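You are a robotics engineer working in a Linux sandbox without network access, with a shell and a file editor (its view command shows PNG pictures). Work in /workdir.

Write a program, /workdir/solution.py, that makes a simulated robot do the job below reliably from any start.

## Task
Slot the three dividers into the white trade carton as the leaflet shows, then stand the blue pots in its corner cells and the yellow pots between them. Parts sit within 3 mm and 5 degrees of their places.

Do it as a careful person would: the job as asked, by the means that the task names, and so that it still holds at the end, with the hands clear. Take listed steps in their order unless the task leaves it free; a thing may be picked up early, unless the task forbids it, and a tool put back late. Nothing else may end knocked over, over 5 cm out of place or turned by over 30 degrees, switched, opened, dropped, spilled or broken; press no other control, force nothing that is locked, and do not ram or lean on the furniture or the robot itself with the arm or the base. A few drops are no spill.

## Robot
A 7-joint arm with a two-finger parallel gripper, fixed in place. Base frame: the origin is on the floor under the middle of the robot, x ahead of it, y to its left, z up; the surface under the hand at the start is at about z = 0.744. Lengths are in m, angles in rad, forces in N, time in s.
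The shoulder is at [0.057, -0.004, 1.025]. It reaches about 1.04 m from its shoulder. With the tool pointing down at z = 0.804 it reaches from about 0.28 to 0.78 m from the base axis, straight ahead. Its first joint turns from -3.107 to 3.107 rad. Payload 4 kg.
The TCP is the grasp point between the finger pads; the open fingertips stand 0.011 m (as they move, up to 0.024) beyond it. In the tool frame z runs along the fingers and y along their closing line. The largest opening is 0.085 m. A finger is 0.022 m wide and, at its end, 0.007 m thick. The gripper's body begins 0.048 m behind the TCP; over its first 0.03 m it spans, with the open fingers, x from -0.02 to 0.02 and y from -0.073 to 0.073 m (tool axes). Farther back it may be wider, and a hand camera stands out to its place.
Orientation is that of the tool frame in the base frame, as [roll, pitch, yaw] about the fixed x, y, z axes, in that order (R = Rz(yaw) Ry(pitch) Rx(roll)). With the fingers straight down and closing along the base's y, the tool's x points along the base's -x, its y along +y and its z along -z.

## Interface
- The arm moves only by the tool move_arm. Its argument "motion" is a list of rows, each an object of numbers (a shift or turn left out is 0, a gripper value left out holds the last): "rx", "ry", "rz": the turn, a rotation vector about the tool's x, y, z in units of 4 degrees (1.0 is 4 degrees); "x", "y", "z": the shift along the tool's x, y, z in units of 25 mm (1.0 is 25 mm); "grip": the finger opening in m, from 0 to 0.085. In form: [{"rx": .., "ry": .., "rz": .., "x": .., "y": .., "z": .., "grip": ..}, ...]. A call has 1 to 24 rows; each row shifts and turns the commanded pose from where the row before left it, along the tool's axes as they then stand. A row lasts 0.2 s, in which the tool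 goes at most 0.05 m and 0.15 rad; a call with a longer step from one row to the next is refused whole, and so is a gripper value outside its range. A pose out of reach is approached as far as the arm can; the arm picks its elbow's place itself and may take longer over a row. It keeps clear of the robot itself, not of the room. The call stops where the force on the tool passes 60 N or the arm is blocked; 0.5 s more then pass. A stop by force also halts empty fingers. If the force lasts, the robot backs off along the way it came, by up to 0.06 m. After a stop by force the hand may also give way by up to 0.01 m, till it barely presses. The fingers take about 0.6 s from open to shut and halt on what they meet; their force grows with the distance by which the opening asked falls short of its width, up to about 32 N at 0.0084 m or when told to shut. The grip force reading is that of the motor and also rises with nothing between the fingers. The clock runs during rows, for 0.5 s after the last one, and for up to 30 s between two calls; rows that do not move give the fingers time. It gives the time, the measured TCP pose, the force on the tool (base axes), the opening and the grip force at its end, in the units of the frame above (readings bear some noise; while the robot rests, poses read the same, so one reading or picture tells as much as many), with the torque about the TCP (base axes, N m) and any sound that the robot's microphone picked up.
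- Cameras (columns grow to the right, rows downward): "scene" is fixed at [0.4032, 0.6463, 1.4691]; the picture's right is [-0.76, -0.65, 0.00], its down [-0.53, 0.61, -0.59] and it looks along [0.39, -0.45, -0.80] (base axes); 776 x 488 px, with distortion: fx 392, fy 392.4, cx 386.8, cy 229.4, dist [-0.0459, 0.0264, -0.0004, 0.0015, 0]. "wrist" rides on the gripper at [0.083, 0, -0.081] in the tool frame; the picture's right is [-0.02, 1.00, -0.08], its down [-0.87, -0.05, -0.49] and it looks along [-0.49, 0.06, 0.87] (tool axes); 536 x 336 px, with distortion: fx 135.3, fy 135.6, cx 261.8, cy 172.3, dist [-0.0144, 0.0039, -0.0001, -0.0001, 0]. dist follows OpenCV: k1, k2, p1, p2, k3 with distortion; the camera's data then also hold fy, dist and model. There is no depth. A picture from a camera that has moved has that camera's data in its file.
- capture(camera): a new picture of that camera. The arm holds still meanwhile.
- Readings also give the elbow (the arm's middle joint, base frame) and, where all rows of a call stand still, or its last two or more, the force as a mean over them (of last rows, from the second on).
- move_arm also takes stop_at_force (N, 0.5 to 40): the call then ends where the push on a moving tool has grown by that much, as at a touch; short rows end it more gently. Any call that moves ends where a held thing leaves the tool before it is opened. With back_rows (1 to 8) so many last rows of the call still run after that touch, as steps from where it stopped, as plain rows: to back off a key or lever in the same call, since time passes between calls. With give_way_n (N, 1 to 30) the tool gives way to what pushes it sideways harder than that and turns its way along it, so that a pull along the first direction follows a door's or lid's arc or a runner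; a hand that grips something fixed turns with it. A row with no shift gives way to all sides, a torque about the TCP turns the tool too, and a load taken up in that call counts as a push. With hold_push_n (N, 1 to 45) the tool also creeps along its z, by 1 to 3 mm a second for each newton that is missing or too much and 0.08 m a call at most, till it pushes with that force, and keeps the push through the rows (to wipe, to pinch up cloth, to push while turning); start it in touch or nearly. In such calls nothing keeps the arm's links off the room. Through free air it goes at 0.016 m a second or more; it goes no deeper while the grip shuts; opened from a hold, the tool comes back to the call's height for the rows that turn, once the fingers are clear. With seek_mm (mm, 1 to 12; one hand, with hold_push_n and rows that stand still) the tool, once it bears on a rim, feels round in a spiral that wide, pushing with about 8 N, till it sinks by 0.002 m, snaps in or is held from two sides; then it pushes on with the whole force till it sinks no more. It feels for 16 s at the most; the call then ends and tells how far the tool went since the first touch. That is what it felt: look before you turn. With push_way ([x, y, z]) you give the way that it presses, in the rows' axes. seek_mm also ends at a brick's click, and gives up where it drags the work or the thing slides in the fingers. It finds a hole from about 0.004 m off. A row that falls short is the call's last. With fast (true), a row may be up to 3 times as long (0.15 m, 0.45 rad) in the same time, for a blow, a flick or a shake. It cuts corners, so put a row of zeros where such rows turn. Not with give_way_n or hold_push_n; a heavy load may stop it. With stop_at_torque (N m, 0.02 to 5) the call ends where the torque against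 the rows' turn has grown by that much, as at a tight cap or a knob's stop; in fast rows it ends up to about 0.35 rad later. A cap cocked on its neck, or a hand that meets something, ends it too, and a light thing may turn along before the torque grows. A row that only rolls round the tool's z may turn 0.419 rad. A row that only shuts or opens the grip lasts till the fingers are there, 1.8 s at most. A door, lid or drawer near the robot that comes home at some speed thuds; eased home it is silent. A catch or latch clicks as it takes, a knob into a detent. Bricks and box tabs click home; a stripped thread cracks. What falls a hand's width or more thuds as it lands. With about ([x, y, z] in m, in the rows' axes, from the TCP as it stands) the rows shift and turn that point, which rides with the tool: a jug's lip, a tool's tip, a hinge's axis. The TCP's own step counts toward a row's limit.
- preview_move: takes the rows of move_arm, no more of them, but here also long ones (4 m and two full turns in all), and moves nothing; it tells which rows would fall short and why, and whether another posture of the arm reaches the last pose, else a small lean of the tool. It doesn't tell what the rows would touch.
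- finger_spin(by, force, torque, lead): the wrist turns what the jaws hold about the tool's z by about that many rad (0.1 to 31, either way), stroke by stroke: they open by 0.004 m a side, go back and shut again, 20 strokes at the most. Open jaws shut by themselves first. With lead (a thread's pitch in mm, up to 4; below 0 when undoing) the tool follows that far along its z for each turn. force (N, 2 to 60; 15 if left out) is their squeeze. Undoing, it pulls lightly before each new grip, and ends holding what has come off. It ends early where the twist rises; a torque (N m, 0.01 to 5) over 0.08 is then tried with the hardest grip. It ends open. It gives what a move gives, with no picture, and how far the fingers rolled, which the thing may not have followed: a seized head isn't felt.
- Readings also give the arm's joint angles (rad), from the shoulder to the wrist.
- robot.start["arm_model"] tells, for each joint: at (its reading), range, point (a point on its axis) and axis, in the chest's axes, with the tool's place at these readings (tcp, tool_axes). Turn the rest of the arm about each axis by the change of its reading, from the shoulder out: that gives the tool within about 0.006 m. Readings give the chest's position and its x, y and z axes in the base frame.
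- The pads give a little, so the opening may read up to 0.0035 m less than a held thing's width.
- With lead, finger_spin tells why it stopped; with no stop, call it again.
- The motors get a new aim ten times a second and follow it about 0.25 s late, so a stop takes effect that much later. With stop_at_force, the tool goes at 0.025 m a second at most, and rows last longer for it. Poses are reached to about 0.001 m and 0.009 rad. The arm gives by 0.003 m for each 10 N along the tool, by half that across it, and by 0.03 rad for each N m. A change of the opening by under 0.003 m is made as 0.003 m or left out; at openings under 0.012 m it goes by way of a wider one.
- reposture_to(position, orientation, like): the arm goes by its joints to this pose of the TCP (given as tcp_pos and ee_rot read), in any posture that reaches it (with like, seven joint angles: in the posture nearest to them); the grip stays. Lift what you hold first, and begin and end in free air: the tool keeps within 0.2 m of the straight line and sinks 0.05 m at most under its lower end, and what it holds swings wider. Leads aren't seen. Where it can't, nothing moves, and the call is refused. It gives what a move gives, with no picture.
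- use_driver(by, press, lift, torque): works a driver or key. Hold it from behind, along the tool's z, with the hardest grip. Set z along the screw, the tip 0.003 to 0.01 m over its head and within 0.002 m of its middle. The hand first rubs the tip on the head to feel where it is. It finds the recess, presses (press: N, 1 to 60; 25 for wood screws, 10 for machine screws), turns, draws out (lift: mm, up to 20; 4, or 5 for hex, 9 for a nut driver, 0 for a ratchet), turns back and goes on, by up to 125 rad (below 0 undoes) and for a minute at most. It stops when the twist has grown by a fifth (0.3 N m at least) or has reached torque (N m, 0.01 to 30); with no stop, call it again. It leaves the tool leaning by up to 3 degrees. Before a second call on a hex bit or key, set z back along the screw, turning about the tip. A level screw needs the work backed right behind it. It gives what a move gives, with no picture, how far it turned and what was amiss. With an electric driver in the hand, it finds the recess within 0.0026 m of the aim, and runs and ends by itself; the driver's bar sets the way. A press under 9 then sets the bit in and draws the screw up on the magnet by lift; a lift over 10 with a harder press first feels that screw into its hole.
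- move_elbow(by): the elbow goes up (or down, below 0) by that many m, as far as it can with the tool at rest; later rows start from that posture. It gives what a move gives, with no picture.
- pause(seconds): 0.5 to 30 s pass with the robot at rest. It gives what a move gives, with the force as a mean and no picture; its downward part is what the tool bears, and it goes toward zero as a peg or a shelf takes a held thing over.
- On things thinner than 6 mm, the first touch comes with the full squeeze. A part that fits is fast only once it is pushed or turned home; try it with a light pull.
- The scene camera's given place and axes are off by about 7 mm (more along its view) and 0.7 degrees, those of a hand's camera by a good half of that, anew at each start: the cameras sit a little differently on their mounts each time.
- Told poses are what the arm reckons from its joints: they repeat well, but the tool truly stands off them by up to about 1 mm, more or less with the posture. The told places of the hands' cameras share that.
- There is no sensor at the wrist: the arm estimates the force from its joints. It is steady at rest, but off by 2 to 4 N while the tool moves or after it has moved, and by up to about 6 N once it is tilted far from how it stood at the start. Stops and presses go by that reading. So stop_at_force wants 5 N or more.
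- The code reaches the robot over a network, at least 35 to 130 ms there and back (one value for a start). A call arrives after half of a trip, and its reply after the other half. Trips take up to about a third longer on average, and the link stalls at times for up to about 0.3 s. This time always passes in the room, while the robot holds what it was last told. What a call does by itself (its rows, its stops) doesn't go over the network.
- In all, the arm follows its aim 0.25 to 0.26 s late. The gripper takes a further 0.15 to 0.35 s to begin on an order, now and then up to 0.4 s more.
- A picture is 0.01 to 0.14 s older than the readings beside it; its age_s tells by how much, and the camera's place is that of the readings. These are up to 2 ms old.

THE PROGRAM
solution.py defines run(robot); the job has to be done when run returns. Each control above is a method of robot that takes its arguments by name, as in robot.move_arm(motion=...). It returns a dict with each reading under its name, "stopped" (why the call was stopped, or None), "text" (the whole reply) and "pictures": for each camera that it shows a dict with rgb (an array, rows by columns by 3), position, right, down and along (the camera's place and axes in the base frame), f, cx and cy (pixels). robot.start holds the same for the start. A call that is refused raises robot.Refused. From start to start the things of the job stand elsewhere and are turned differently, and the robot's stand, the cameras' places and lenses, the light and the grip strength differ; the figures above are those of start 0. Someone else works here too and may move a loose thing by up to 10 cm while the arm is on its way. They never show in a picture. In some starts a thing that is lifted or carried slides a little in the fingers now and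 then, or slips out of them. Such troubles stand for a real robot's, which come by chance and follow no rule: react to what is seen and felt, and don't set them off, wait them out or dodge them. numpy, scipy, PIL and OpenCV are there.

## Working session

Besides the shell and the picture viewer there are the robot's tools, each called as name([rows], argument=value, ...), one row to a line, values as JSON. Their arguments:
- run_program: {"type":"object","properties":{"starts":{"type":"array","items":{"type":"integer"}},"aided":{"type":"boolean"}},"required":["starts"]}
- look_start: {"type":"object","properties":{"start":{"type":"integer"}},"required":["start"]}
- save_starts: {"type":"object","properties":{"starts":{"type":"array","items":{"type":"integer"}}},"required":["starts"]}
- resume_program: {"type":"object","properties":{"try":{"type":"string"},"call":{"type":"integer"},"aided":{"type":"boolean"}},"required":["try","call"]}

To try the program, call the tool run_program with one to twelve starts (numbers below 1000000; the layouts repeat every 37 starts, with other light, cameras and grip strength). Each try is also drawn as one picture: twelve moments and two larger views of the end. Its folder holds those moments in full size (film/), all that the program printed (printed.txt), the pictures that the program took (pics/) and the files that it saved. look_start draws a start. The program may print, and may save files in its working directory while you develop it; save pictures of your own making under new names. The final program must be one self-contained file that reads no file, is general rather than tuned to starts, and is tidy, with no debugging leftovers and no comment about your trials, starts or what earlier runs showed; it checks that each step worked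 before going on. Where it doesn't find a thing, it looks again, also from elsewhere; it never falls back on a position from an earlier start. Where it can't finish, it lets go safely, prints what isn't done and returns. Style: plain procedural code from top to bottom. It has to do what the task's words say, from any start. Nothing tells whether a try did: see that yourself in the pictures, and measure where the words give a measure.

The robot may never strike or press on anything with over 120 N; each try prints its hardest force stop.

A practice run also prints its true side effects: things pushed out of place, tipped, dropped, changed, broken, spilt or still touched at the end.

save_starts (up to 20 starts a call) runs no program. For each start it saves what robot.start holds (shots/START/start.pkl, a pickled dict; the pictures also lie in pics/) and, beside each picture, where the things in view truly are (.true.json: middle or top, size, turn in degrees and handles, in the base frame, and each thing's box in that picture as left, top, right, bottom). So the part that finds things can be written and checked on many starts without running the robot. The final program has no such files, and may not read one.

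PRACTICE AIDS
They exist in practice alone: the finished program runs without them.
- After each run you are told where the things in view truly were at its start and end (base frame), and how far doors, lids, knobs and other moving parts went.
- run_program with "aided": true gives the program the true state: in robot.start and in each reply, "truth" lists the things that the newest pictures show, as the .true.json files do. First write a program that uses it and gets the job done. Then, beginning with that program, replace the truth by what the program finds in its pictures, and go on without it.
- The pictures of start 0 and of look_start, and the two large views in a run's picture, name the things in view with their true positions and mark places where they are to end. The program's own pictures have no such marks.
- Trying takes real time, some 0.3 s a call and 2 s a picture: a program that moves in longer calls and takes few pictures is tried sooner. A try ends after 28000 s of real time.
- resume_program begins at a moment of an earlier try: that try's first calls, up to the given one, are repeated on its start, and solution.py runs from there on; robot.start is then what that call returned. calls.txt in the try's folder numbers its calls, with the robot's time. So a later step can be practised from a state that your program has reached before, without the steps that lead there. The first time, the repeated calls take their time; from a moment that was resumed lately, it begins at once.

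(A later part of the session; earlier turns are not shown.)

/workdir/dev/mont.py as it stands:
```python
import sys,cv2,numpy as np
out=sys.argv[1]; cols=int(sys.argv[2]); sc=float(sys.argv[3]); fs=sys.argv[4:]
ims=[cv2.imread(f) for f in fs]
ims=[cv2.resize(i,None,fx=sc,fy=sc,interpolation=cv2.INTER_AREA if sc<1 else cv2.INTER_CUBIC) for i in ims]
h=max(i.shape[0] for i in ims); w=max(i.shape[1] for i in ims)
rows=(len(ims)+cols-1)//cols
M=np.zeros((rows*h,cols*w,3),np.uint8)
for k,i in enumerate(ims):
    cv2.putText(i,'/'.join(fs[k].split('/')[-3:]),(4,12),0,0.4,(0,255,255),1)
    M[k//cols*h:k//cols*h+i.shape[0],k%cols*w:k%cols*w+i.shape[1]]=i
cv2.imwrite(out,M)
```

View /workdir/dev/m1.png

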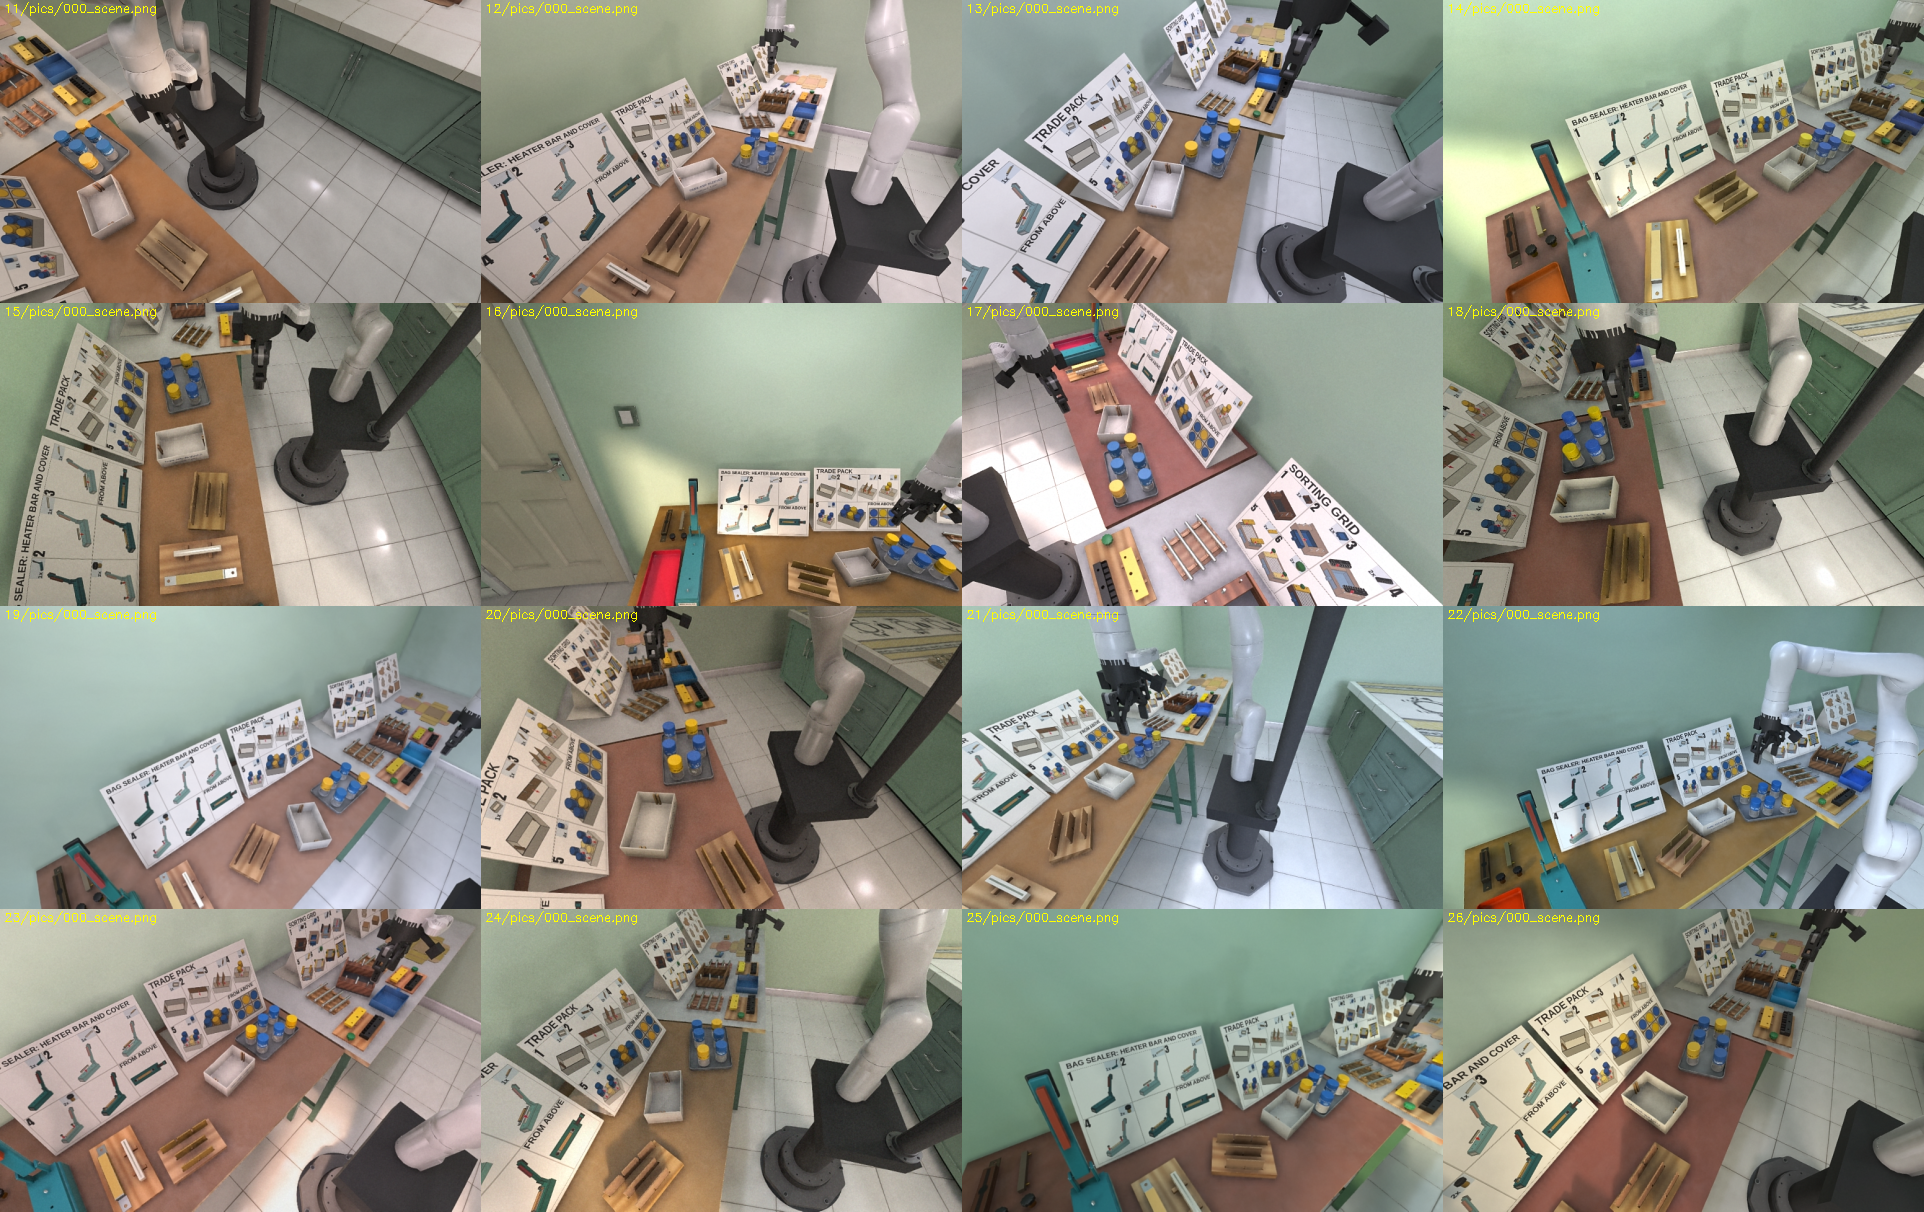

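run_program(starts=[0], aided=true)

```text
start 0: the program ran to its end; ended at 38 s after 45 calls; force stops 0; side effects: none; picture: runs/004_start0/film.png
truly, at the start (base frame, m): white trade carton middle [0.594, 0.126, 0.771], turned -94.0 degrees; long divider middle [0.577, 0.325, 0.776], turned 65.0 degrees; short divider middle [0.543, 0.341, 0.776], turned 65.0 degrees; short divider middle [0.508, 0.357, 0.776], turned 65.0 degrees; blue tab pot middle [0.546, -0.007, 0.785], turned 120.0 degrees; blue tab pot middle [0.579, -0.104, 0.785], turned -82.0 degrees; blue tab pot middle [0.568, -0.168, 0.785], turned -121.0 degrees; blue tab pot middle [0.503, -0.084, 0.785], turned 125.0 degrees; yellow sleeve pot middle [0.618, -0.02, 0.785], turned -50.0 degrees; yellow sleeve pot middle [0.511, -0.166, 0.785], turned -16.0 degrees; grey pot tray middle [0.554, -0.095, 0.751], turned -104.0 degrees; trade pack leaflet middle [0.806, 0.025, 0.876], turned -86.0 degrees; green knob middle [0.431, -0.34, 0.763], turned 96.0 degrees; divider block middle [0.543, 0.341, 0.753], turned -115.0 degrees
truly, at the end (base frame, m): white trade carton middle [0.594, 0.126, 0.771], turned -94.0 degrees; long divider middle [0.576, 0.323, 0.776], turned 65.0 degrees; short divider middle [0.543, 0.341, 0.776], turned 65.0 degrees; short divider middle [0.509, 0.358, 0.776], turned 65.0 degrees; blue tab pot middle [0.546, -0.007, 0.785], turned 120.0 degrees; blue tab pot middle [0.579, -0.104, 0.785], turned -82.0 degrees; blue tab pot middle [0.568, -0.168, 0.785], turned -121.0 degrees; blue tab pot middle [0.503, -0.084, 0.785], turned 125.0 degrees; yellow sleeve pot middle [0.618, -0.02, 0.785], turned -50.0 degrees; yellow sleeve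 pot middle [0.511, -0.166, 0.785], turned -16.0 degrees; divider block middle [0.543, 0.341, 0.753], turned -115.0 degrees; new heater bar middle [0.434, 0.546, 0.766], turned -135.0 degrees; spares board middle [0.458, 0.569, 0.753], turned -135.0 degrees; new cover middle [0.481, 0.593, 0.762], turned -135.0 degrees; bag sealer leaflet middle [0.791, 0.512, 0.876], turned -79.0 degrees; teal bag sealer middle [0.499, 0.785, 0.805], turned -82.0 degrees
.7
goto err [ 0.7  0.4 23.6] [ 0.09 -0.29  0.07] stopped in row 2: the force on the tool changed by as much as was asked; the commanded pose now lies on the row's line, as far along as the tool got [] [0.143, 1.332, -1.492, 1.295, 1.323, 1.566, 1.276] 31.7
t: 33.1
tcp_pos: [0.5081, 0.3572, 0.8248]
ee_rot: [-3.14, 0.005, 2.704]
wrist_force: [-0.6, 0.5, -0.2]
mean force: [-0.71, 0.28, 0.56]
wrist_torque: [0.04, -0.16, 0.03]
grip_width: 0.0
finger_force: 21.9
joint angles: [0.143, 1.33, -1.492, 1.299, 1.323, 1.564, 1.274]
elbow: [0.4649, 0.0471, 1.1309]
joints allow a turn about the tool's z of: [5.76, -1.745]
chest position: [-0.0001, -0.0001, 1.0246]
chest axes: [[1.0, 0.0, 0.0], [0.0, 1.0, 0.0], [0.0, 0.0, 1.0]]
goto err [  0.4  -0.7 -15.7] [-0.09  0.23  0.07] stopped in row 2: the held thing left the tool; the commanded pose is now the measured one [] [0.147, 1.258, -1.541, 1.239, 1.262, 1.641, 1.311] 34.0
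t: 34.0
tcp_pos: [0.5084, 0.3563, 0.8803]
ee_rot: [3.14, -0.004, 2.704]
wrist_force: [1.4, 0.8, -0.5]
wrist_torque: [-0.13, 0.16, -0.03]
grip_width: 0.0
finger_force: 25.6
joint angles: [0.147, 1.258, -1.541, 1.239, 1.262, 1.641, 1.311]
elbow: [0.4559, 0.047, 1.16]
joints allow a turn about the tool's z of: [5.585, -1.745]
chest position: [-0.0001, -0.0001, 1.0246]
chest axes: [[1.0, 0.0, -0.0001], [0.0, 1.0, 0.0], [0.0001, 0.0, 1.0]]
stopped in row 2: the held thing left the tool; the commanded pose is now the measured one
[{'name': 'long divider', 'centre': [0.576, 0.323, 0.776], 'size': [0.147, 0.003, 0.05], 'yaw': 65.0, 'tilt': 0, 'foot_top_z': [0.751, 0.801]}, {'name': 'short divider', 'centre': [0.543, 0.341, 0.776], 'size': [0.096, 0.003, 0.05], 'yaw': 65.0, 'tilt': 0, 'foot_top_z': [0.751, 0.801]}, {'name': 'short divider', 'centre': [0.508, 0.357, 0.776], 'size': [0.096, 0.003, 0.05], 'yaw': 65.0, 'tilt': 0, 'foot_top_z': [0.751, 0.801]}, {'name': 'divider block', 'centre': [0.543, 0.341, 0.753], 'size': [0.172, 0.105, 0.019], 'yaw': -115.0, 'tilt': 0, 'foot_top_z': [0.744, 0.763]}]
goto err [-0.2 -0.2 -0.5] [-0.02  0.29  0.07] None [] [0.138, 1.333, -1.497, 1.295, 1.318, 1.566, 1.279] 35.2
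goto err [ 0.6  0.  23.5] [0.09 0.11 0.19] stopped in row 1: the force on the tool changed by as much as was asked; the commanded pose now lies on the row's line, as far along as the tool got [] [0.141, 1.328, -1.487, 1.292, 1.312, 1.56, 1.281] 36.4
goto err [-0.4 -0.5  0.1] [-0.32  0.   -0.44] None [] [0.138, 1.293, -1.499, 1.288, 1.286, 1.576, 1.295] 38.3
```

```bash
cd /workdir; ls runs/004_start0 runs/004_start0/pics; cat runs/004_start0/printed.txt | cut -c1-260 | head -90; head -c 1500 runs/004_start0/calls.txt; python3 dev/mont.py dev/m1.png 3 1.2 $(ls runs/004_start0/pics/*wrist.png | sed -n 2,13p)
```

```text
runs/004_start0:
calls.txt
film
film.png
pics
printed.txt
solution.py

runs/004_start0/pics:
000_scene.json
000_scene.png
000_wrist.json
000_wrist.png
002_wrist.json
002_wrist.png
004_wrist.json
004_wrist.png
007_wrist.json
007_wrist.png
009_wrist.json
009_wrist.png
011_wrist.json
011_wrist.png
015_wrist.json
015_wrist.png
017_wrist.json
017_wrist.png
019_wrist.json
019_wrist.png
022_wrist.json
022_wrist.png
024_wrist.json
024_wrist.png
027_wrist.json
027_wrist.png
029_wrist.json
029_wrist.png
031_wrist.json
031_wrist.png
032_scene.json
032_scene.png
039_wrist.json
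039_wrist.png
041_wrist.json
041_wrist.png
043_wrist.json
043_wrist.png
045_wrist.json
045_wrist.png
046_scene.json
046_scene.png
goto err [ 0.4  0.1 -0.1] [-0.09  0.11 -0.18] None [] [-0.243, 0.918, -0.986, 1.332, 0.759, 1.285, 2.313] 1.8
goto err [-0.4  0.2 -0.1] [ 0.09  0.11 -0.18] None [] [-0.234, 0.993, -0.946, 1.401, 0.829, 1.171, 2.258] 2.9
goto err [-0.9  0.2 -0.3] [ 1.000e-02 -1.800e-01  2.787e+01] None [] [-0.323, 1.501, -1.799, 1.405, 1.539, 1.803, 3.06] 5.8
goto err [ -5.19 -58.65  -0.4 ] [ 0.16 -0.26 28.04] None [] [-0.309, 1.538, -1.857, 1.407, 1.587, 1.854, 3.056] 6.6
goto err [ 3.19 60.75 -0.2 ] [ 0.13 -0.15 28.04] None [] [-0.311, 1.536, -1.855, 1.407, 1.585, 1.854, 3.054] 7.5
t: 7.5
tcp_pos: [0.593, 0.1269, 0.8308]
ee_rot: [-3.14, 0.003, -2.13]
wrist_force: [0.5, 0.1, -0.6]
wrist_torque: [0.0, 0.0, -0.02]
grip_width: 0.0851
finger_force: 0.1
joint angles: [-0.311, 1.536, -1.855, 1.407, 1.585, 1.854, 3.054]
elbow: [0.4559, -0.1411, 1.0451]
out of reach, approached as far as the arm can: row 1 (row 1: joint 7 at its end (1 is at the shoulder); short by 0.015 m and 0.122 rad)
joints allow a turn about the tool's z of: [6.109, 0.0]
chest position: [-0.0001, -0.0001, 1.0246]
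chest axes: [[1.0, 0.0, 0.0], [0.0, 1.0, 0.0], [0.0, 0.0, 1.0]]
taken
dict_keys(['stopped', 'text', 'taken', 'truth', 'pictures'])
goto err [-0.2  0.7  0.9] [ 0.09 -0.11 -0.21] None [] [-0.318, 1.23, -1.658, 1.285, 1.267, 1.745, 1.7] 10.3
goto err [-0.4 -0.7 -0.4] [ 0.43 -0.23 -0.21] None [] [0.141, 1.248, -1.564, 1.117, 1.278, 1.71, 1.431] 12.0
goto err [-0.2  0.6 -0.1] [-0.49  0.17  0.19] None [] [0.112, 1.346, -1.525, 1.213, 1.342, 1.599, 1.379] 13.1
goto err [ 0.18 -0.06  0.1 ] [ 0.09 -0.17 -0.33] None [] [0.161, 1.328, -1.524, 1.328, 1.326, 1.588, 1.223] 14.1
goto err [-0.6  0.  -0.6] [-0.61 -0.12  0.22] None [] [0.117, 1.401, -1.621, 1.201, 1.419, 1.674, 2.943] 17.1
goto err [-0.3  0.2  0.7] [ 0.15 -0.34  0.13] None [] [0.108, 1.342, -1.538, 1.1, 1.358, 1.646, 1.491] 20.2
goto err [ 1.  -0.4 23.7] [ 0.09 -0.4  -0.1 ] stopped in row 2: the force on the tool changed by as much as was asked; the commanded pose now lies on the row's line, as far along as the tool got [] [0.101, 1.363, -1.506, 1.121, 1.363, 1.606, 1.489] 22.2
t: 23.5
tcp_pos: [0.5773, 0.3253, 0.8247]
ee_rot: [-3.14, 0.007, 2.707]
wrist_force: [0.8, -0.9, -0.3]
mean force: [0.54, -0.31, -0.14]
wrist_torque: [0.24, 0.02, 0.11]
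grip_width: 0.0
finger_force: 21.8
joint angles: [0.103, 1.363, -1.506, 1.121, 1.361, 1.604, 1.487]
elbow: [0.4688, 0.0309, 1.1181]
joints allow a turn about the tool's z of: [4.712, -1.571]
chest position: [-0.0001, -0.0001, 1.0246]
chest axes: [[1.0, 0.0, 0.0], [0.0, 1.0, 0.0], [0.0, 0.0, 1.0]]
goto err [ 0.1 -0.4 -7.7] [-0.26  0.11 -0.1 ] stopped in row 2: the held thing left the tool; the commanded pose is now the measured one [] [0.115, 1.281, -1.555, 1.049, 1.309, 1.695, 1.527] 24.4
t: 24.4
tcp_pos: [0.5771, 0.3246, 0.8883]
ee_rot: [3.137, -0.002, 2.707]
wrist_force: [0.6, -0.6, -1.9]
wrist_torque: [0.12, -0.08, -0.02]
grip_width: 0.0
finger_force: 25.3
joint angles: [0.115, 1.281, -1.555, 1.049, 1.309, 1.695, 1.527]
elbow: [0.46, 0.0349, 1.1511]
joints allow a turn about the tool's z of: [5.585, -1.571]
chest position: [-0.0001, -0.0001, 1.0246]
chest axes: [[1.0, 0.0, 0.0], [0.0, 1.0, 0.0], [0.0, 0.0, 1.0]]
stopped in row 2: the held thing left the tool; the commanded pose is now the measured one
[{'name': 'long divider', 'centre': [0.577, 0.324, 0.776], 'size': [0.147, 0.003, 0.05], 'yaw': 65.0, 'tilt': 1, 'foot_top_z': [0.751, 0.801]}, {'name': 'short divider', 'centre': [0.543, 0.341, 0.776], 'size': [0.096, 0.003, 0.05], 'yaw': 65.0, 'tilt': 0, 'fo
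goto err [0.2 0.2 0.4] [-0.09  0.   -0.1 ] None [] [0.099, 1.365, -1.513, 1.117, 1.36, 1.609, 1.491] 25.5
goto err [ 0.6  0.3 23.7] [-0.21  0.11 -0.1 ] stopped in row 1: the force on the tool changed by as much as was asked; the commanded pose now lies on the row's line, as far along as the tool got [] [0.099, 1.363, -1.504, 1.119, 1.354, 1.599, 1.492] 26.7
goto err [ 0.3  0.3 -0.7] [0.09 0.17 0.01] None [] [0.108, 1.33, -1.508, 1.091, 1.325, 1.628, 1.508] 28.6
goto err [-0.3  0.1  0.3] [ 0.09 -0.29  0.07] None [] [0.145, 1.311, -1.525, 1.279, 1.312, 1.606, 1.281] 29.7
goto err [ 0.7  0.4 23.6] [ 0.09 -0.29  0.07] stopped in row 2: the force on the tool changed by as much as was asked; the commanded pose now lies on the row's line, as far along as the tool got [] [0.143, 1.332, -1.492, 1.295, 1.323, 1.566, 1.276] 31.7
t: 33.1
tcp_pos: [0.5081, 0.3572, 0.8248]
ee_rot: [-3.14, 0.005, 2.704]
wrist_force: [-0.6, 0.5, -0.2]
mean force: [-0.71, 0.28, 0.56]
wrist_torque: [0.04, -0.16, 0.03]
grip_width: 0.0
finger_force: 21.9
joint angles: [0.143, 1.33, -1.492, 1.299, 1.323, 1.564, 1.274]
elbow: [0.4649, 0.0471, 1.1309]
joints allow a turn about the tool's z of: [5.76, -1.745]
chest position: [-0.0001, -0.0001, 1.0246]
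chest axes: [[1.0, 0.0, 0.0], [0.0, 1.0, 0.0], [0.0, 0.0, 1.0]]
goto err [  0.4  -0.7 -15.7] [-0.09  0.23  0.07] stopped in row 2: the held thing left the tool; the commanded pose is now the measured one [] [0.147, 1.258, -1.541, 1.239, 1.262, 1.641, 1.311] 34.0
t: 34.0
tcp_pos: [0.5084, 0.3563, 0.8803]
ee_rot: [3.14, -0.004, 2.704]
wrist_force: [1.4, 0.8, -0.5]
wrist_torque: [-0.13, 0.16, -0.03]
grip_width: 0.0
finger_force: 25.6
joint angles: [0.147, 1.258, -1.541, 1.239, 1.262, 1.641, 1.311]
elbow: [0.4559, 0.047, 1.16]
joints allow a turn about the tool's z of: [5.585, -1.745]
chest position: [-0.0001, -0.0001, 1.0246]
chest axes: [[1.0, 0.0, -0.0001], [0.0, 1.0, 0.0], [0.0001, 0.0, 1.0]]
stopped in row 2: the held thing left the tool; the commanded pose is now the measured one
[{'name': 'long divider', 'centre': [0.576, 0.323, 0.776], 'size': [0.147, 0.003, 0.05], 'yaw': 65.0, 'tilt': 0, 'foot_top_z': [0.751, 0.801]}, {'name': 'short divider', 'centre': [0.543, 0.341, 0.776], 'size': [0.096, 0.003, 0.05], 'yaw': 65.0, 'tilt': 0, 'fo
goto err [-0.2 -0.2 -0.5] [-0.02  0.29  0.07] None [] [0.138, 1.333, -1.497, 1.295, 1.318, 1.566, 1.279] 35.2
goto err [ 0.6  0.  23.5] [0.09 0.11 0.19] stopped in row 1: the force on the tool changed by as much as was asked; the commanded pose now lies on the row's line, as far along as the tool got [] [0.141, 1.328, -1.487, 1.292, 1.312, 1.56, 1.281] 36.4
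1 1.8 s move_arm
2 1.8 s capture
3 2.9 s move_arm
4 3.0 s capture
5 5.8 s move_arm
6 5.8 s capture
7 6.6 s move_arm
8 6.7 s capture
9 7.5 s move_arm
10 7.5 s capture
11 10.3 s move_arm
12 12.0 s move_arm
13 12.1 s capture
14 13.1 s move_arm
15 13.1 s capture
16 14.1 s move_arm
17 14.2 s capture
18 17.1 s move_arm
19 17.2 s capture
20 20.2 s move_arm
21 20.2 s capture
22 22.2 s move_arm
23 22.3 s capture
24 23.5 s move_arm
25 23.6 s capture
26 24.4 s move_arm
27 24.5 s capture
28 24.5 s capture
29 25.5 s move_arm
30 26.7 s move_arm
31 27.9 s move_arm
32 28.6 s move_arm
33 29.7 s move_arm
34 29.8 s capture
35 31.7 s move_arm
36 31.8 s capture
37 33.1 s move_arm
38 33.2 s capture
39 34.0 s move_arm
40 34.0 s capture
41 34.1 s capture
42 35.2 s move_arm
43 36.4 s move_arm
44 37.6 s move_arm
45 38.3 s move_arm
```

View /workdir/dev/m1.png

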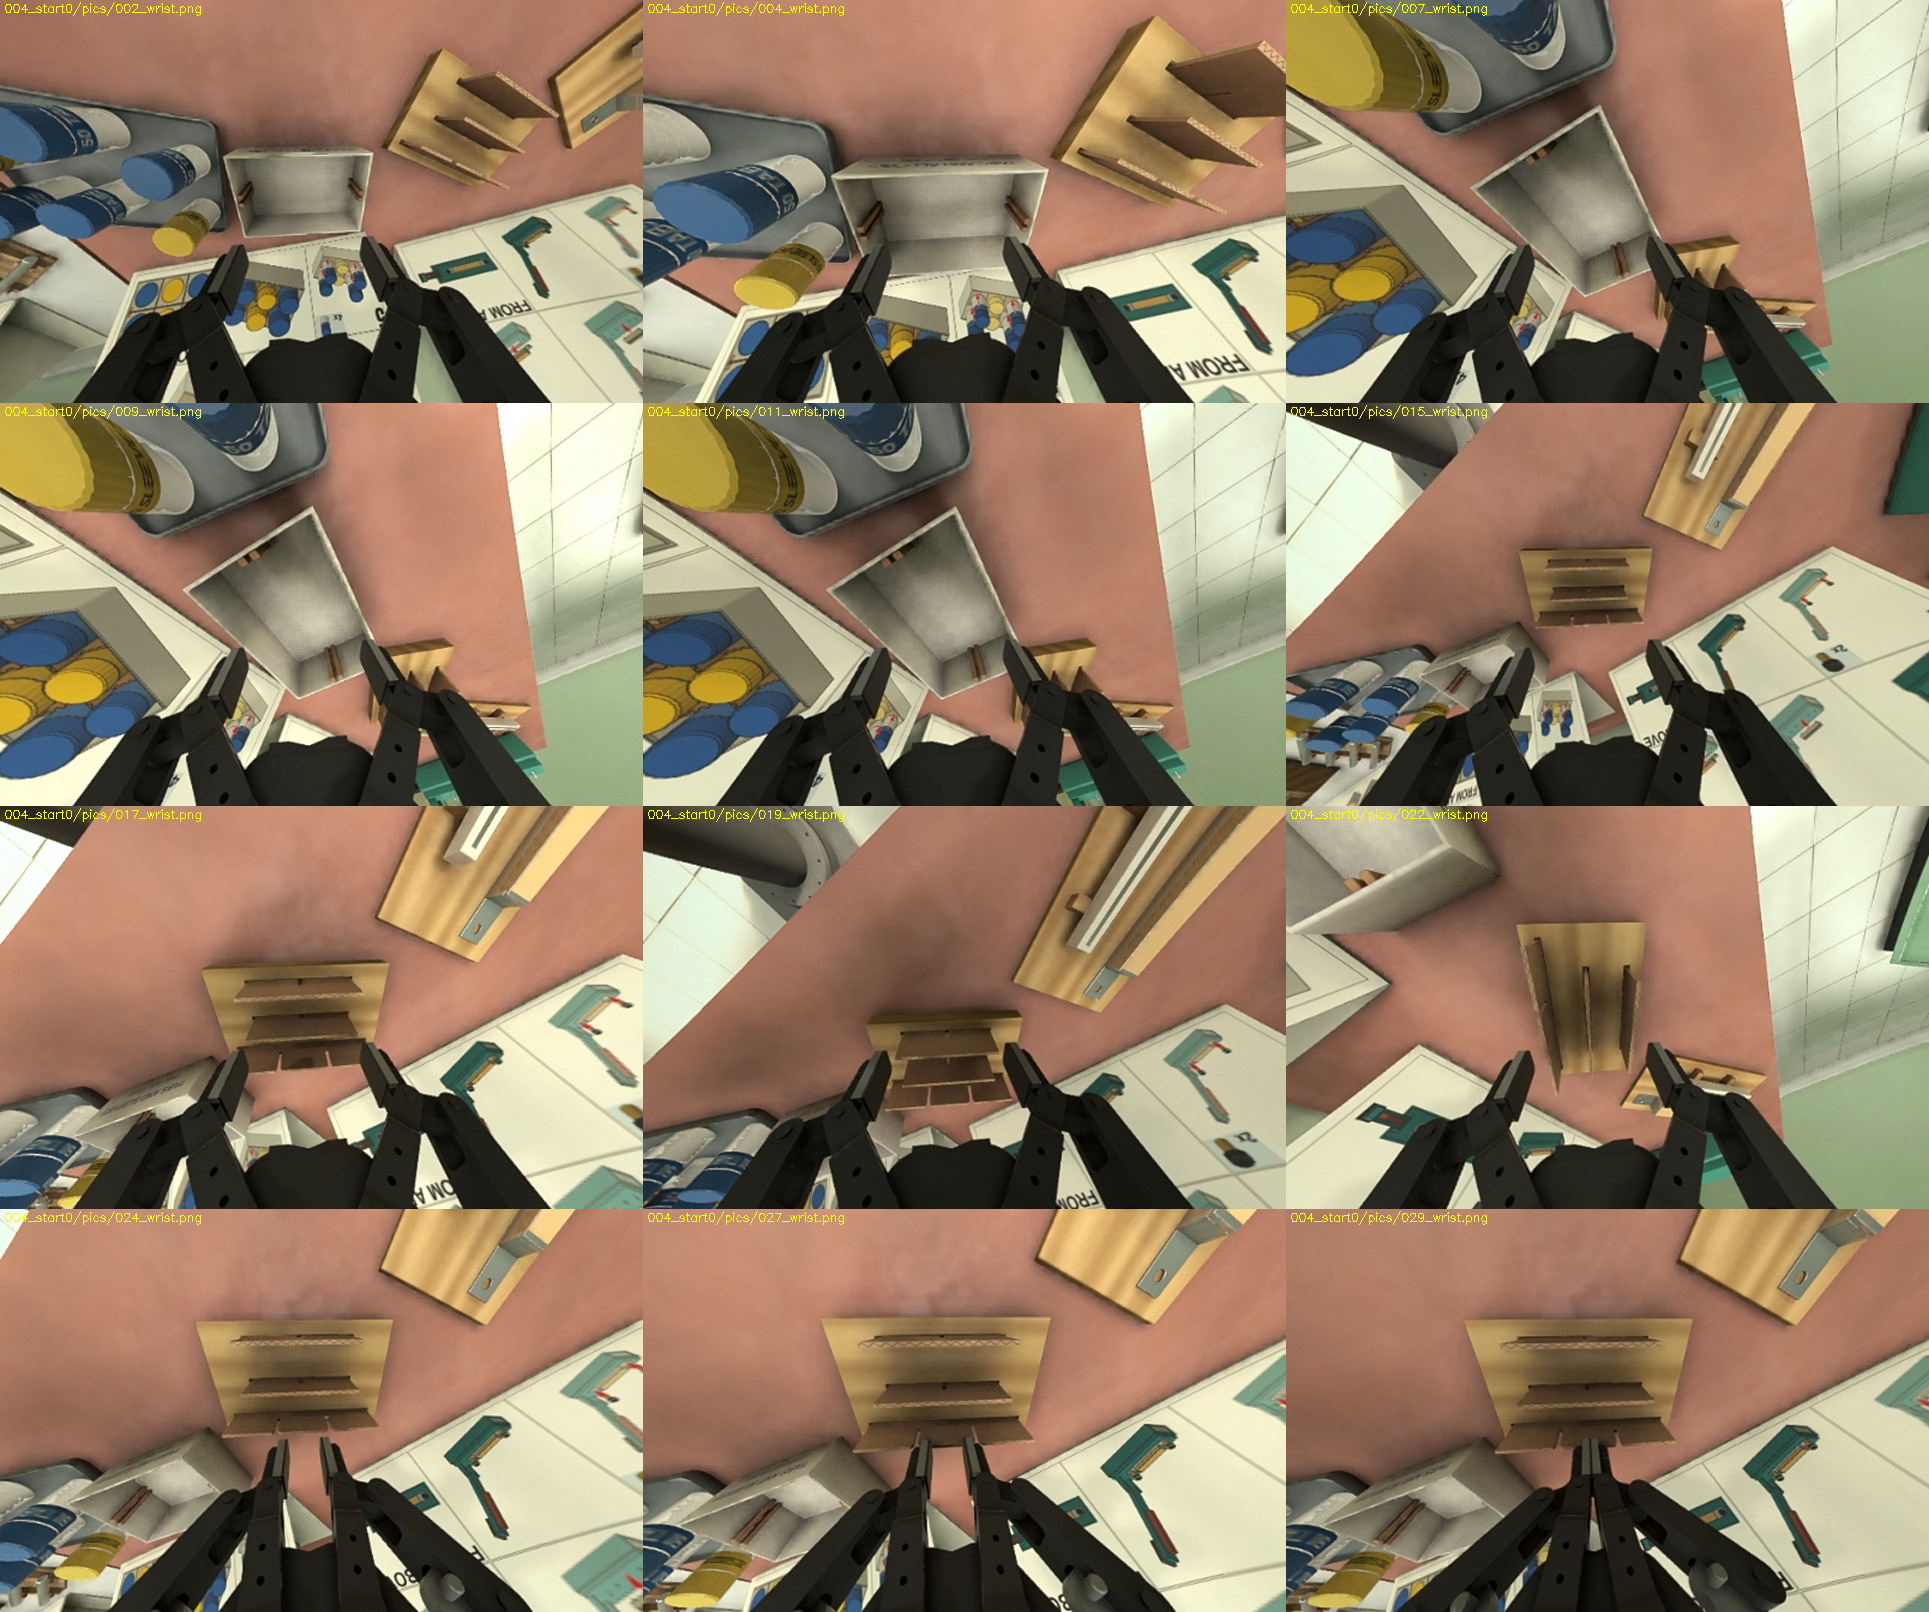

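```bash
cd /workdir; cat > dev/motion0.py <<'E'
import numpy as np, pickle
from scipy.spatial.transform import Rotation as Rot

S = {}
LOG = []

def pose(r):
    return np.array(r['tcp_pos']), Rot.from_euler('xyz', r['ee_rot']).as_matrix()

def down(yaw, tilt=0.0):
    return Rot.from_euler('z', yaw).as_matrix() @ np.diag([-1., 1, -1]) @ Rot.from_euler('y', tilt).as_matrix()

def goto(p, R, grip=None, step=0.04, quiet=False, **kw):
    robot = S['robot']
    p = np.array(p, float)
    p0, R0 = S['cmd']
    rv = Rot.from_matrix(R0.T @ R).as_rotvec()
    n = int(max(1, np.ceil(np.linalg.norm(p - p0) / step), np.ceil(np.linalg.norm(rv) / 0.14)))
    rows = []
    for k in range(n):
        Rk = R0 @ Rot.from_rotvec(rv * k / n).as_matrix()
        d = Rk.T @ (p - p0) / n / 0.025
        w = np.degrees(rv / n) / 4
        row = dict(x=d[0], y=d[1], z=d[2], rx=w[0], ry=w[1], rz=w[2])
        row = {a: float(b) for a, b in row.items()}
        if grip is not None: row['grip'] = grip
        rows.append(row)
    S['cmd'] = (p, R)
    for i in range(0, n, 24):
        r = robot.move_arm(motion=rows[i:i + 24], **kw)
        if r['stopped'] or 'out of reach' in r['text']:
            S['cmd'] = pose(r)
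            print([l for l in r['text'].split('\n') if 'out of' in l or 'stopped' in l])
            break
    S['r'] = r
    p1, R1 = pose(r)
    if not quiet:
        print('goto', np.round(p, 4), 'err', np.round((p1 - p) * 1000, 2), np.round(np.degrees(Rot.from_matrix(R.T @ R1).as_rotvec()), 2), r['wrist_force'], r['joint angles'], r['t'], [l for l in r['text'].split('\n') if 'sound' in l or 'heard' in l])
    return r

def grip(w):
    r = S['r'] = S['robot'].move_arm(motion=[{'grip': w}])
    print('grip', w, r['grip_width'], r['finger_force'])
    return r

def snap(tag, cam='wrist'):
    x = S['robot'].capture(camera=cam)
    LOG.append(dict(tag=tag, pic=x['pictures'][cam], truth=x.get('truth'), r={k: v for k, v in S['r'].items() if k not in ('pictures', 'truth')}))
    return x

def wrap(a, lo, period=np.pi):
    return (a - lo) % period + lo
E
cat dev/motion0.py > solution.py; cat >> solution.py <<'E'

def run(robot):
    try: job(robot)
    finally: pickle.dump(LOG, open('log.pkl', 'wb'))

def job(robot):
    r = robot.start
    S.update(robot=robot, r=r, cmd=pose(r))
    T = {t['name']: t for t in r['truth']}
    c = T['white trade carton']; L = T['long divider']
    C = np.array(c['centre']); z0 = c['foot_top_z'][0]; C[2] = z0
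    lo = np.radians(-140)
    cy = wrap(np.radians(c['yaw']), lo)
    up = np.array([0, 0, 1.])
    R = down(cy)
    goto(C + up * 0.2, R, 0.02)
    goto(C + up * 0.12, R); snap('c')
    goto(C + up * 0.045 - R[:, 0] * 0.01, R, stop_at_force=8); snap('c')
    goto(C + up * 0.045 - R[:, 0] * 0.035 + R[:, 1] * 0.02, R, stop_at_force=8); snap('c')
    goto(C + up * 0.2, R)
    P = np.array(L['centre']); P[2] = z0
    dy = wrap(np.radians(L['yaw'] + 90), lo)
    R = down(dy)
    goto(P + up * 0.2 - R[:, 0] * 0.025, R)
    goto(P + up * 0.04 - R[:, 0] * 0.025, R, stop_at_force=8); snap('d')
    goto(P + up * 0.2 - R[:, 0] * 0.025, R)
    s = c['size'][0] / 0.155
    u = np.array([np.cos(cy), np.sin(cy), 0]); v = np.cross(up, u)
    shorts = [t for t in r['truth'] if t['name'] == 'short divider']
    for t, off, yaw in [(L, 0, cy), (shorts[0], 0.0252 * s, wrap(cy + np.pi / 2, lo)), (shorts[1], -0.0252 * s, wrap(cy + np.pi / 2, lo))]:
        P = np.array(t['centre']); P[2] = t['foot_top_z'][1]
        R = down(wrap(np.radians(t['yaw']), lo))
        goto(P + up * 0.1, R, 0.022)
        goto(P + up * 0.04, R); snap('pre')
        goto(P + up * 0.004, R, stop_at_force=8); snap('at')
        grip(0.0); snap('held')
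        goto(P + up * 0.03, R, step=0.01)
        goto(P + up * 0.11, R); snap('lifted'); snap('lifted', 'scene')
        R = down(yaw)
        Q = C + u * off + up * (0.003 + t['size'][2] + 0.004)
        goto(Q + up * 0.11, R)
        goto(Q + up * 0.06, R); x = snap('hover')
        print([t for t in x['truth'] if 'divider' in t['name'] or 'carton' in t['name']])
        goto(Q + up * 0.03, R, stop_at_force=6); snap('half')
        goto(Q - up * 0.004, R, stop_at_force=6); snap('in')
        grip(0.02)
        goto(Q + up * 0.06, R); x = snap('after')
        print([t for t in x['truth'] if 'divider' in t['name'] or 'carton' in t['name']])
        goto(Q + up * 0.11, R)
    pots = [t for t in r['truth'] if 'yellow sleeve' in t['name']] + [t for t in r['truth'] if 'blue tab' in t['name']]
    for t, (i, j) in zip(pots, [(0, 1), (0, -1), (1, 1), (1, -1), (-1, 1), (-1, -1)]):
        P = np.array(t['centre']); P[2] = t['foot_top_z'][1]
        R = down(wrap(np.radians(T['grey pot tray']['yaw'] + 45), -1.2, np.pi / 2))
        goto(P + up * 0.1, R, 0.062)
        goto(P + up * 0.04, R); snap('pre')
        goto(P + up * 0.005, R, stop_at_force=8); snap('at')
        grip(0.0); snap('held')
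        goto(P + up * 0.1, R)
        R = down(wrap(cy + np.pi / 4, -1.2, np.pi / 2))
        Q = C + u * i * 0.0504 * s + v * j * 0.0252 * s + up * (0.003 + t['size'][2] + 0.005)
        goto(Q + up * 0.1, R); snap('hover')
        goto(Q - up * 0.004, R, stop_at_force=6); snap('in')
        grip(t['size'][0] + 0.006)
        goto(Q + up * 0.06, R); x = snap('after')
        goto(Q + up * 0.1, R)
    print(x['truth'])
E
```

```text
(no output)
```

run_program(starts=[28], aided=true)

```text
start 28: the program ran to its end; ended at 208 s after 174 calls; force stops 0; side effects: none; picture: runs/005_start28/film.png
truly, at the start (base frame, m): white trade carton middle [0.592, 0.012, 0.775], turned -164.0 degrees; long divider middle [0.68, 0.193, 0.78], turned 72.0 degrees; short divider middle [0.644, 0.204, 0.78], turned 72.0 degrees; short divider middle [0.609, 0.216, 0.78], turned 72.0 degrees; blue tab pot middle [0.481, -0.115, 0.788], turned -70.0 degrees; blue tab pot middle [0.536, -0.21, 0.788], turned 124.0 degrees; blue tab pot middle [0.512, -0.284, 0.788], turned 47.0 degrees; blue tab pot middle [0.455, -0.186, 0.788], turned 9.0 degrees; yellow sleeve pot middle [0.553, -0.142, 0.788], turned 64.0 degrees; yellow sleeve pot middle [0.43, -0.272, 0.788], turned -56.0 degrees; grey pot tray middle [0.503, -0.204, 0.755], turned -107.0 degrees; divider block middle [0.644, 0.204, 0.758], turned -108.0 degrees; trade pack leaflet middle [0.822, -0.166, 0.881], turned -104.0 degrees
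truly, at the end (base frame, m): white trade carton middle [0.591, 0.012, 0.775], turned -164.0 degrees; long divider middle [0.59, 0.012, 0.776], turned -164.0 degrees; short divider middle [0.614, 0.019, 0.776], turned 107.0 degrees; short divider middle [0.566, 0.005, 0.776], turned 107.0 degrees; blue tab pot middle [0.632, 0.049, 0.788], turned -38.0 degrees; blue tab pot middle [0.646, 0.003, 0.788], turned 158.0 degrees; blue tab pot middle [0.539, 0.022, 0.788], turned 80.0 degrees; blue tab pot middle [0.553, -0.026, 0.788], turned 42.0 degrees; yellow sleeve pot middle [0.585, 0.036, 0.788], turned 97.0 degrees; yellow sleeve pot middle [0.6, -0.01, 0.788], turned -23.0 degrees; grey pot tray middle [0.503, -0.204, 0.755], turned -107.0 degrees; divider block middle [0.643, 0.205, 0.758], turned -107.0 degrees; trade pack leaflet middle [0.822, -0.166, 0.881], turned -104.0 degrees; new heater bar middle [0.687, 0.372, 0.77], turned -80.0 degrees
824 ] err [-0.34 -0.71  3.5 ] [-0.21  0.11  0.08] [1.7, 0.4, -0.4] [-0.546, 0.86, -0.848, 1.63, 0.738, 0.998, 2.087] 203.4 []
grip 0.047 0.0476 0.0
goto [ 0.5518 -0.0249  0.888 ] err [0.06 1.09 0.2 ] [ 0.09 -0.17  0.08] [0.5, 1.6, -0.7] [-0.565, 0.777, -0.906, 1.564, 0.66, 1.127, 2.142] 206.5 []
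goto [ 0.5518 -0.0249  0.928 ] err [-0.24  1.09 -0.1 ] [ 0.09 -0.17  0.08] [1.2, 0.2, -2.7] [-0.578, 0.726, -0.939, 1.508, 0.613, 1.216, 2.18] 207.5 []
[{'name': 'white trade carton', 'centre': [0.591, 0.012, 0.775], 'size': [0.15, 0.101, 0.054], 'yaw': -164.0, 'tilt': 0, 'foot_top_z': [0.748, 0.802]}, {'name': 'long divider', 'centre': [0.59, 0.012, 0.776], 'size': [0.142, 0.003, 0.048], 'yaw': -164.0, 'tilt': 0, 'foot_top_z': [0.752, 0.8]}, {'name': 'short divider', 'centre': [0.614, 0.019, 0.776], 'size': [0.093, 0.003, 0.048], 'yaw': 107.0, 'tilt': 0, 'foot_top_z': [0.752, 0.8]}, {'name': 'short divider', 'centre': [0.566, 0.005, 0.776], 'size': [0.093, 0.003, 0.048], 'yaw': 107.0, 'tilt': 0, 'foot_top_z': [0.752, 0.8]}, {'name': 'blue tab pot', 'centre': [0.632, 0.049, 0.788], 'size': [0.041, 0.041, 0.072], 'yaw': -38.0, 'tilt': 0, 'foot_top_z': [0.752, 0.824]}, {'name': 'blue tab pot', 'centre': [0.646, 0.003, 0.788], 'size': [0.041, 0.041, 0.072], 'yaw': 158.0, 'tilt': 0, 'foot_top_z': [0.752, 0.824]}, {'name': 'blue tab pot', 'centre': [0.539, 0.022, 0.788], 'size': [0.041, 0.041, 0.072], 'yaw': 80.0, 'tilt': 0, 'foot_top_z': [0.752, 0.824]}, {'name': 'blue tab pot', 'centre': [0.553, -0.026, 0.788], 'size': [0.041, 0.041, 0.072], 'yaw': 42.0, 'tilt': 0, 'foot_top_z': [0.752, 0.824]}, {'name': 'yellow sleeve pot', 'centre': [0.585, 0.036, 0.788], 'size': [0.041, 0.041, 0.072], 'yaw': 97.0, 'tilt': 0, 'foot_top_z': [0.752, 0.824]}, {'name': 'yellow sleeve pot', 'centre': [0.6, -0.01, 0.788], 'size': [0.041, 0.041, 0.072], 'yaw': -23.0, 'tilt': 0, 'foot_top_z': [0.752, 0.824]}, {'name': 'grey pot tray', 'centre': [0.503, -0.204, 0.755], 'size': [0.24, 0.159, 0.014], 'yaw': -107.0, 'tilt': 0, 'foot_top_z': [0.748, 0.762]}, {'name': 'divider block', 'centre': [0.643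, 0.205, 0.758], 'size': [0.166, 0.102, 0.018], 'yaw': -107.0, 'tilt': 0, 'foot_top_z': [0.748, 0.767]}, {'name': 'trade pack leaflet', 'centre': [0.822, -0.166, 0.881], 'size': [0.42, 0.193, 0.265], 'yaw': -104.0, 'tilt': 0, 'foot_top_z': [0.748, 1.014]}, {'name': 'new heater bar', 'centre': [0.687, 0.372, 0.77], 'size': [0.014, 0.123, 0.023], 'yaw': -80.0, 'tilt': 0, 'foot_top_z': [0.759, 0.782]}]
```

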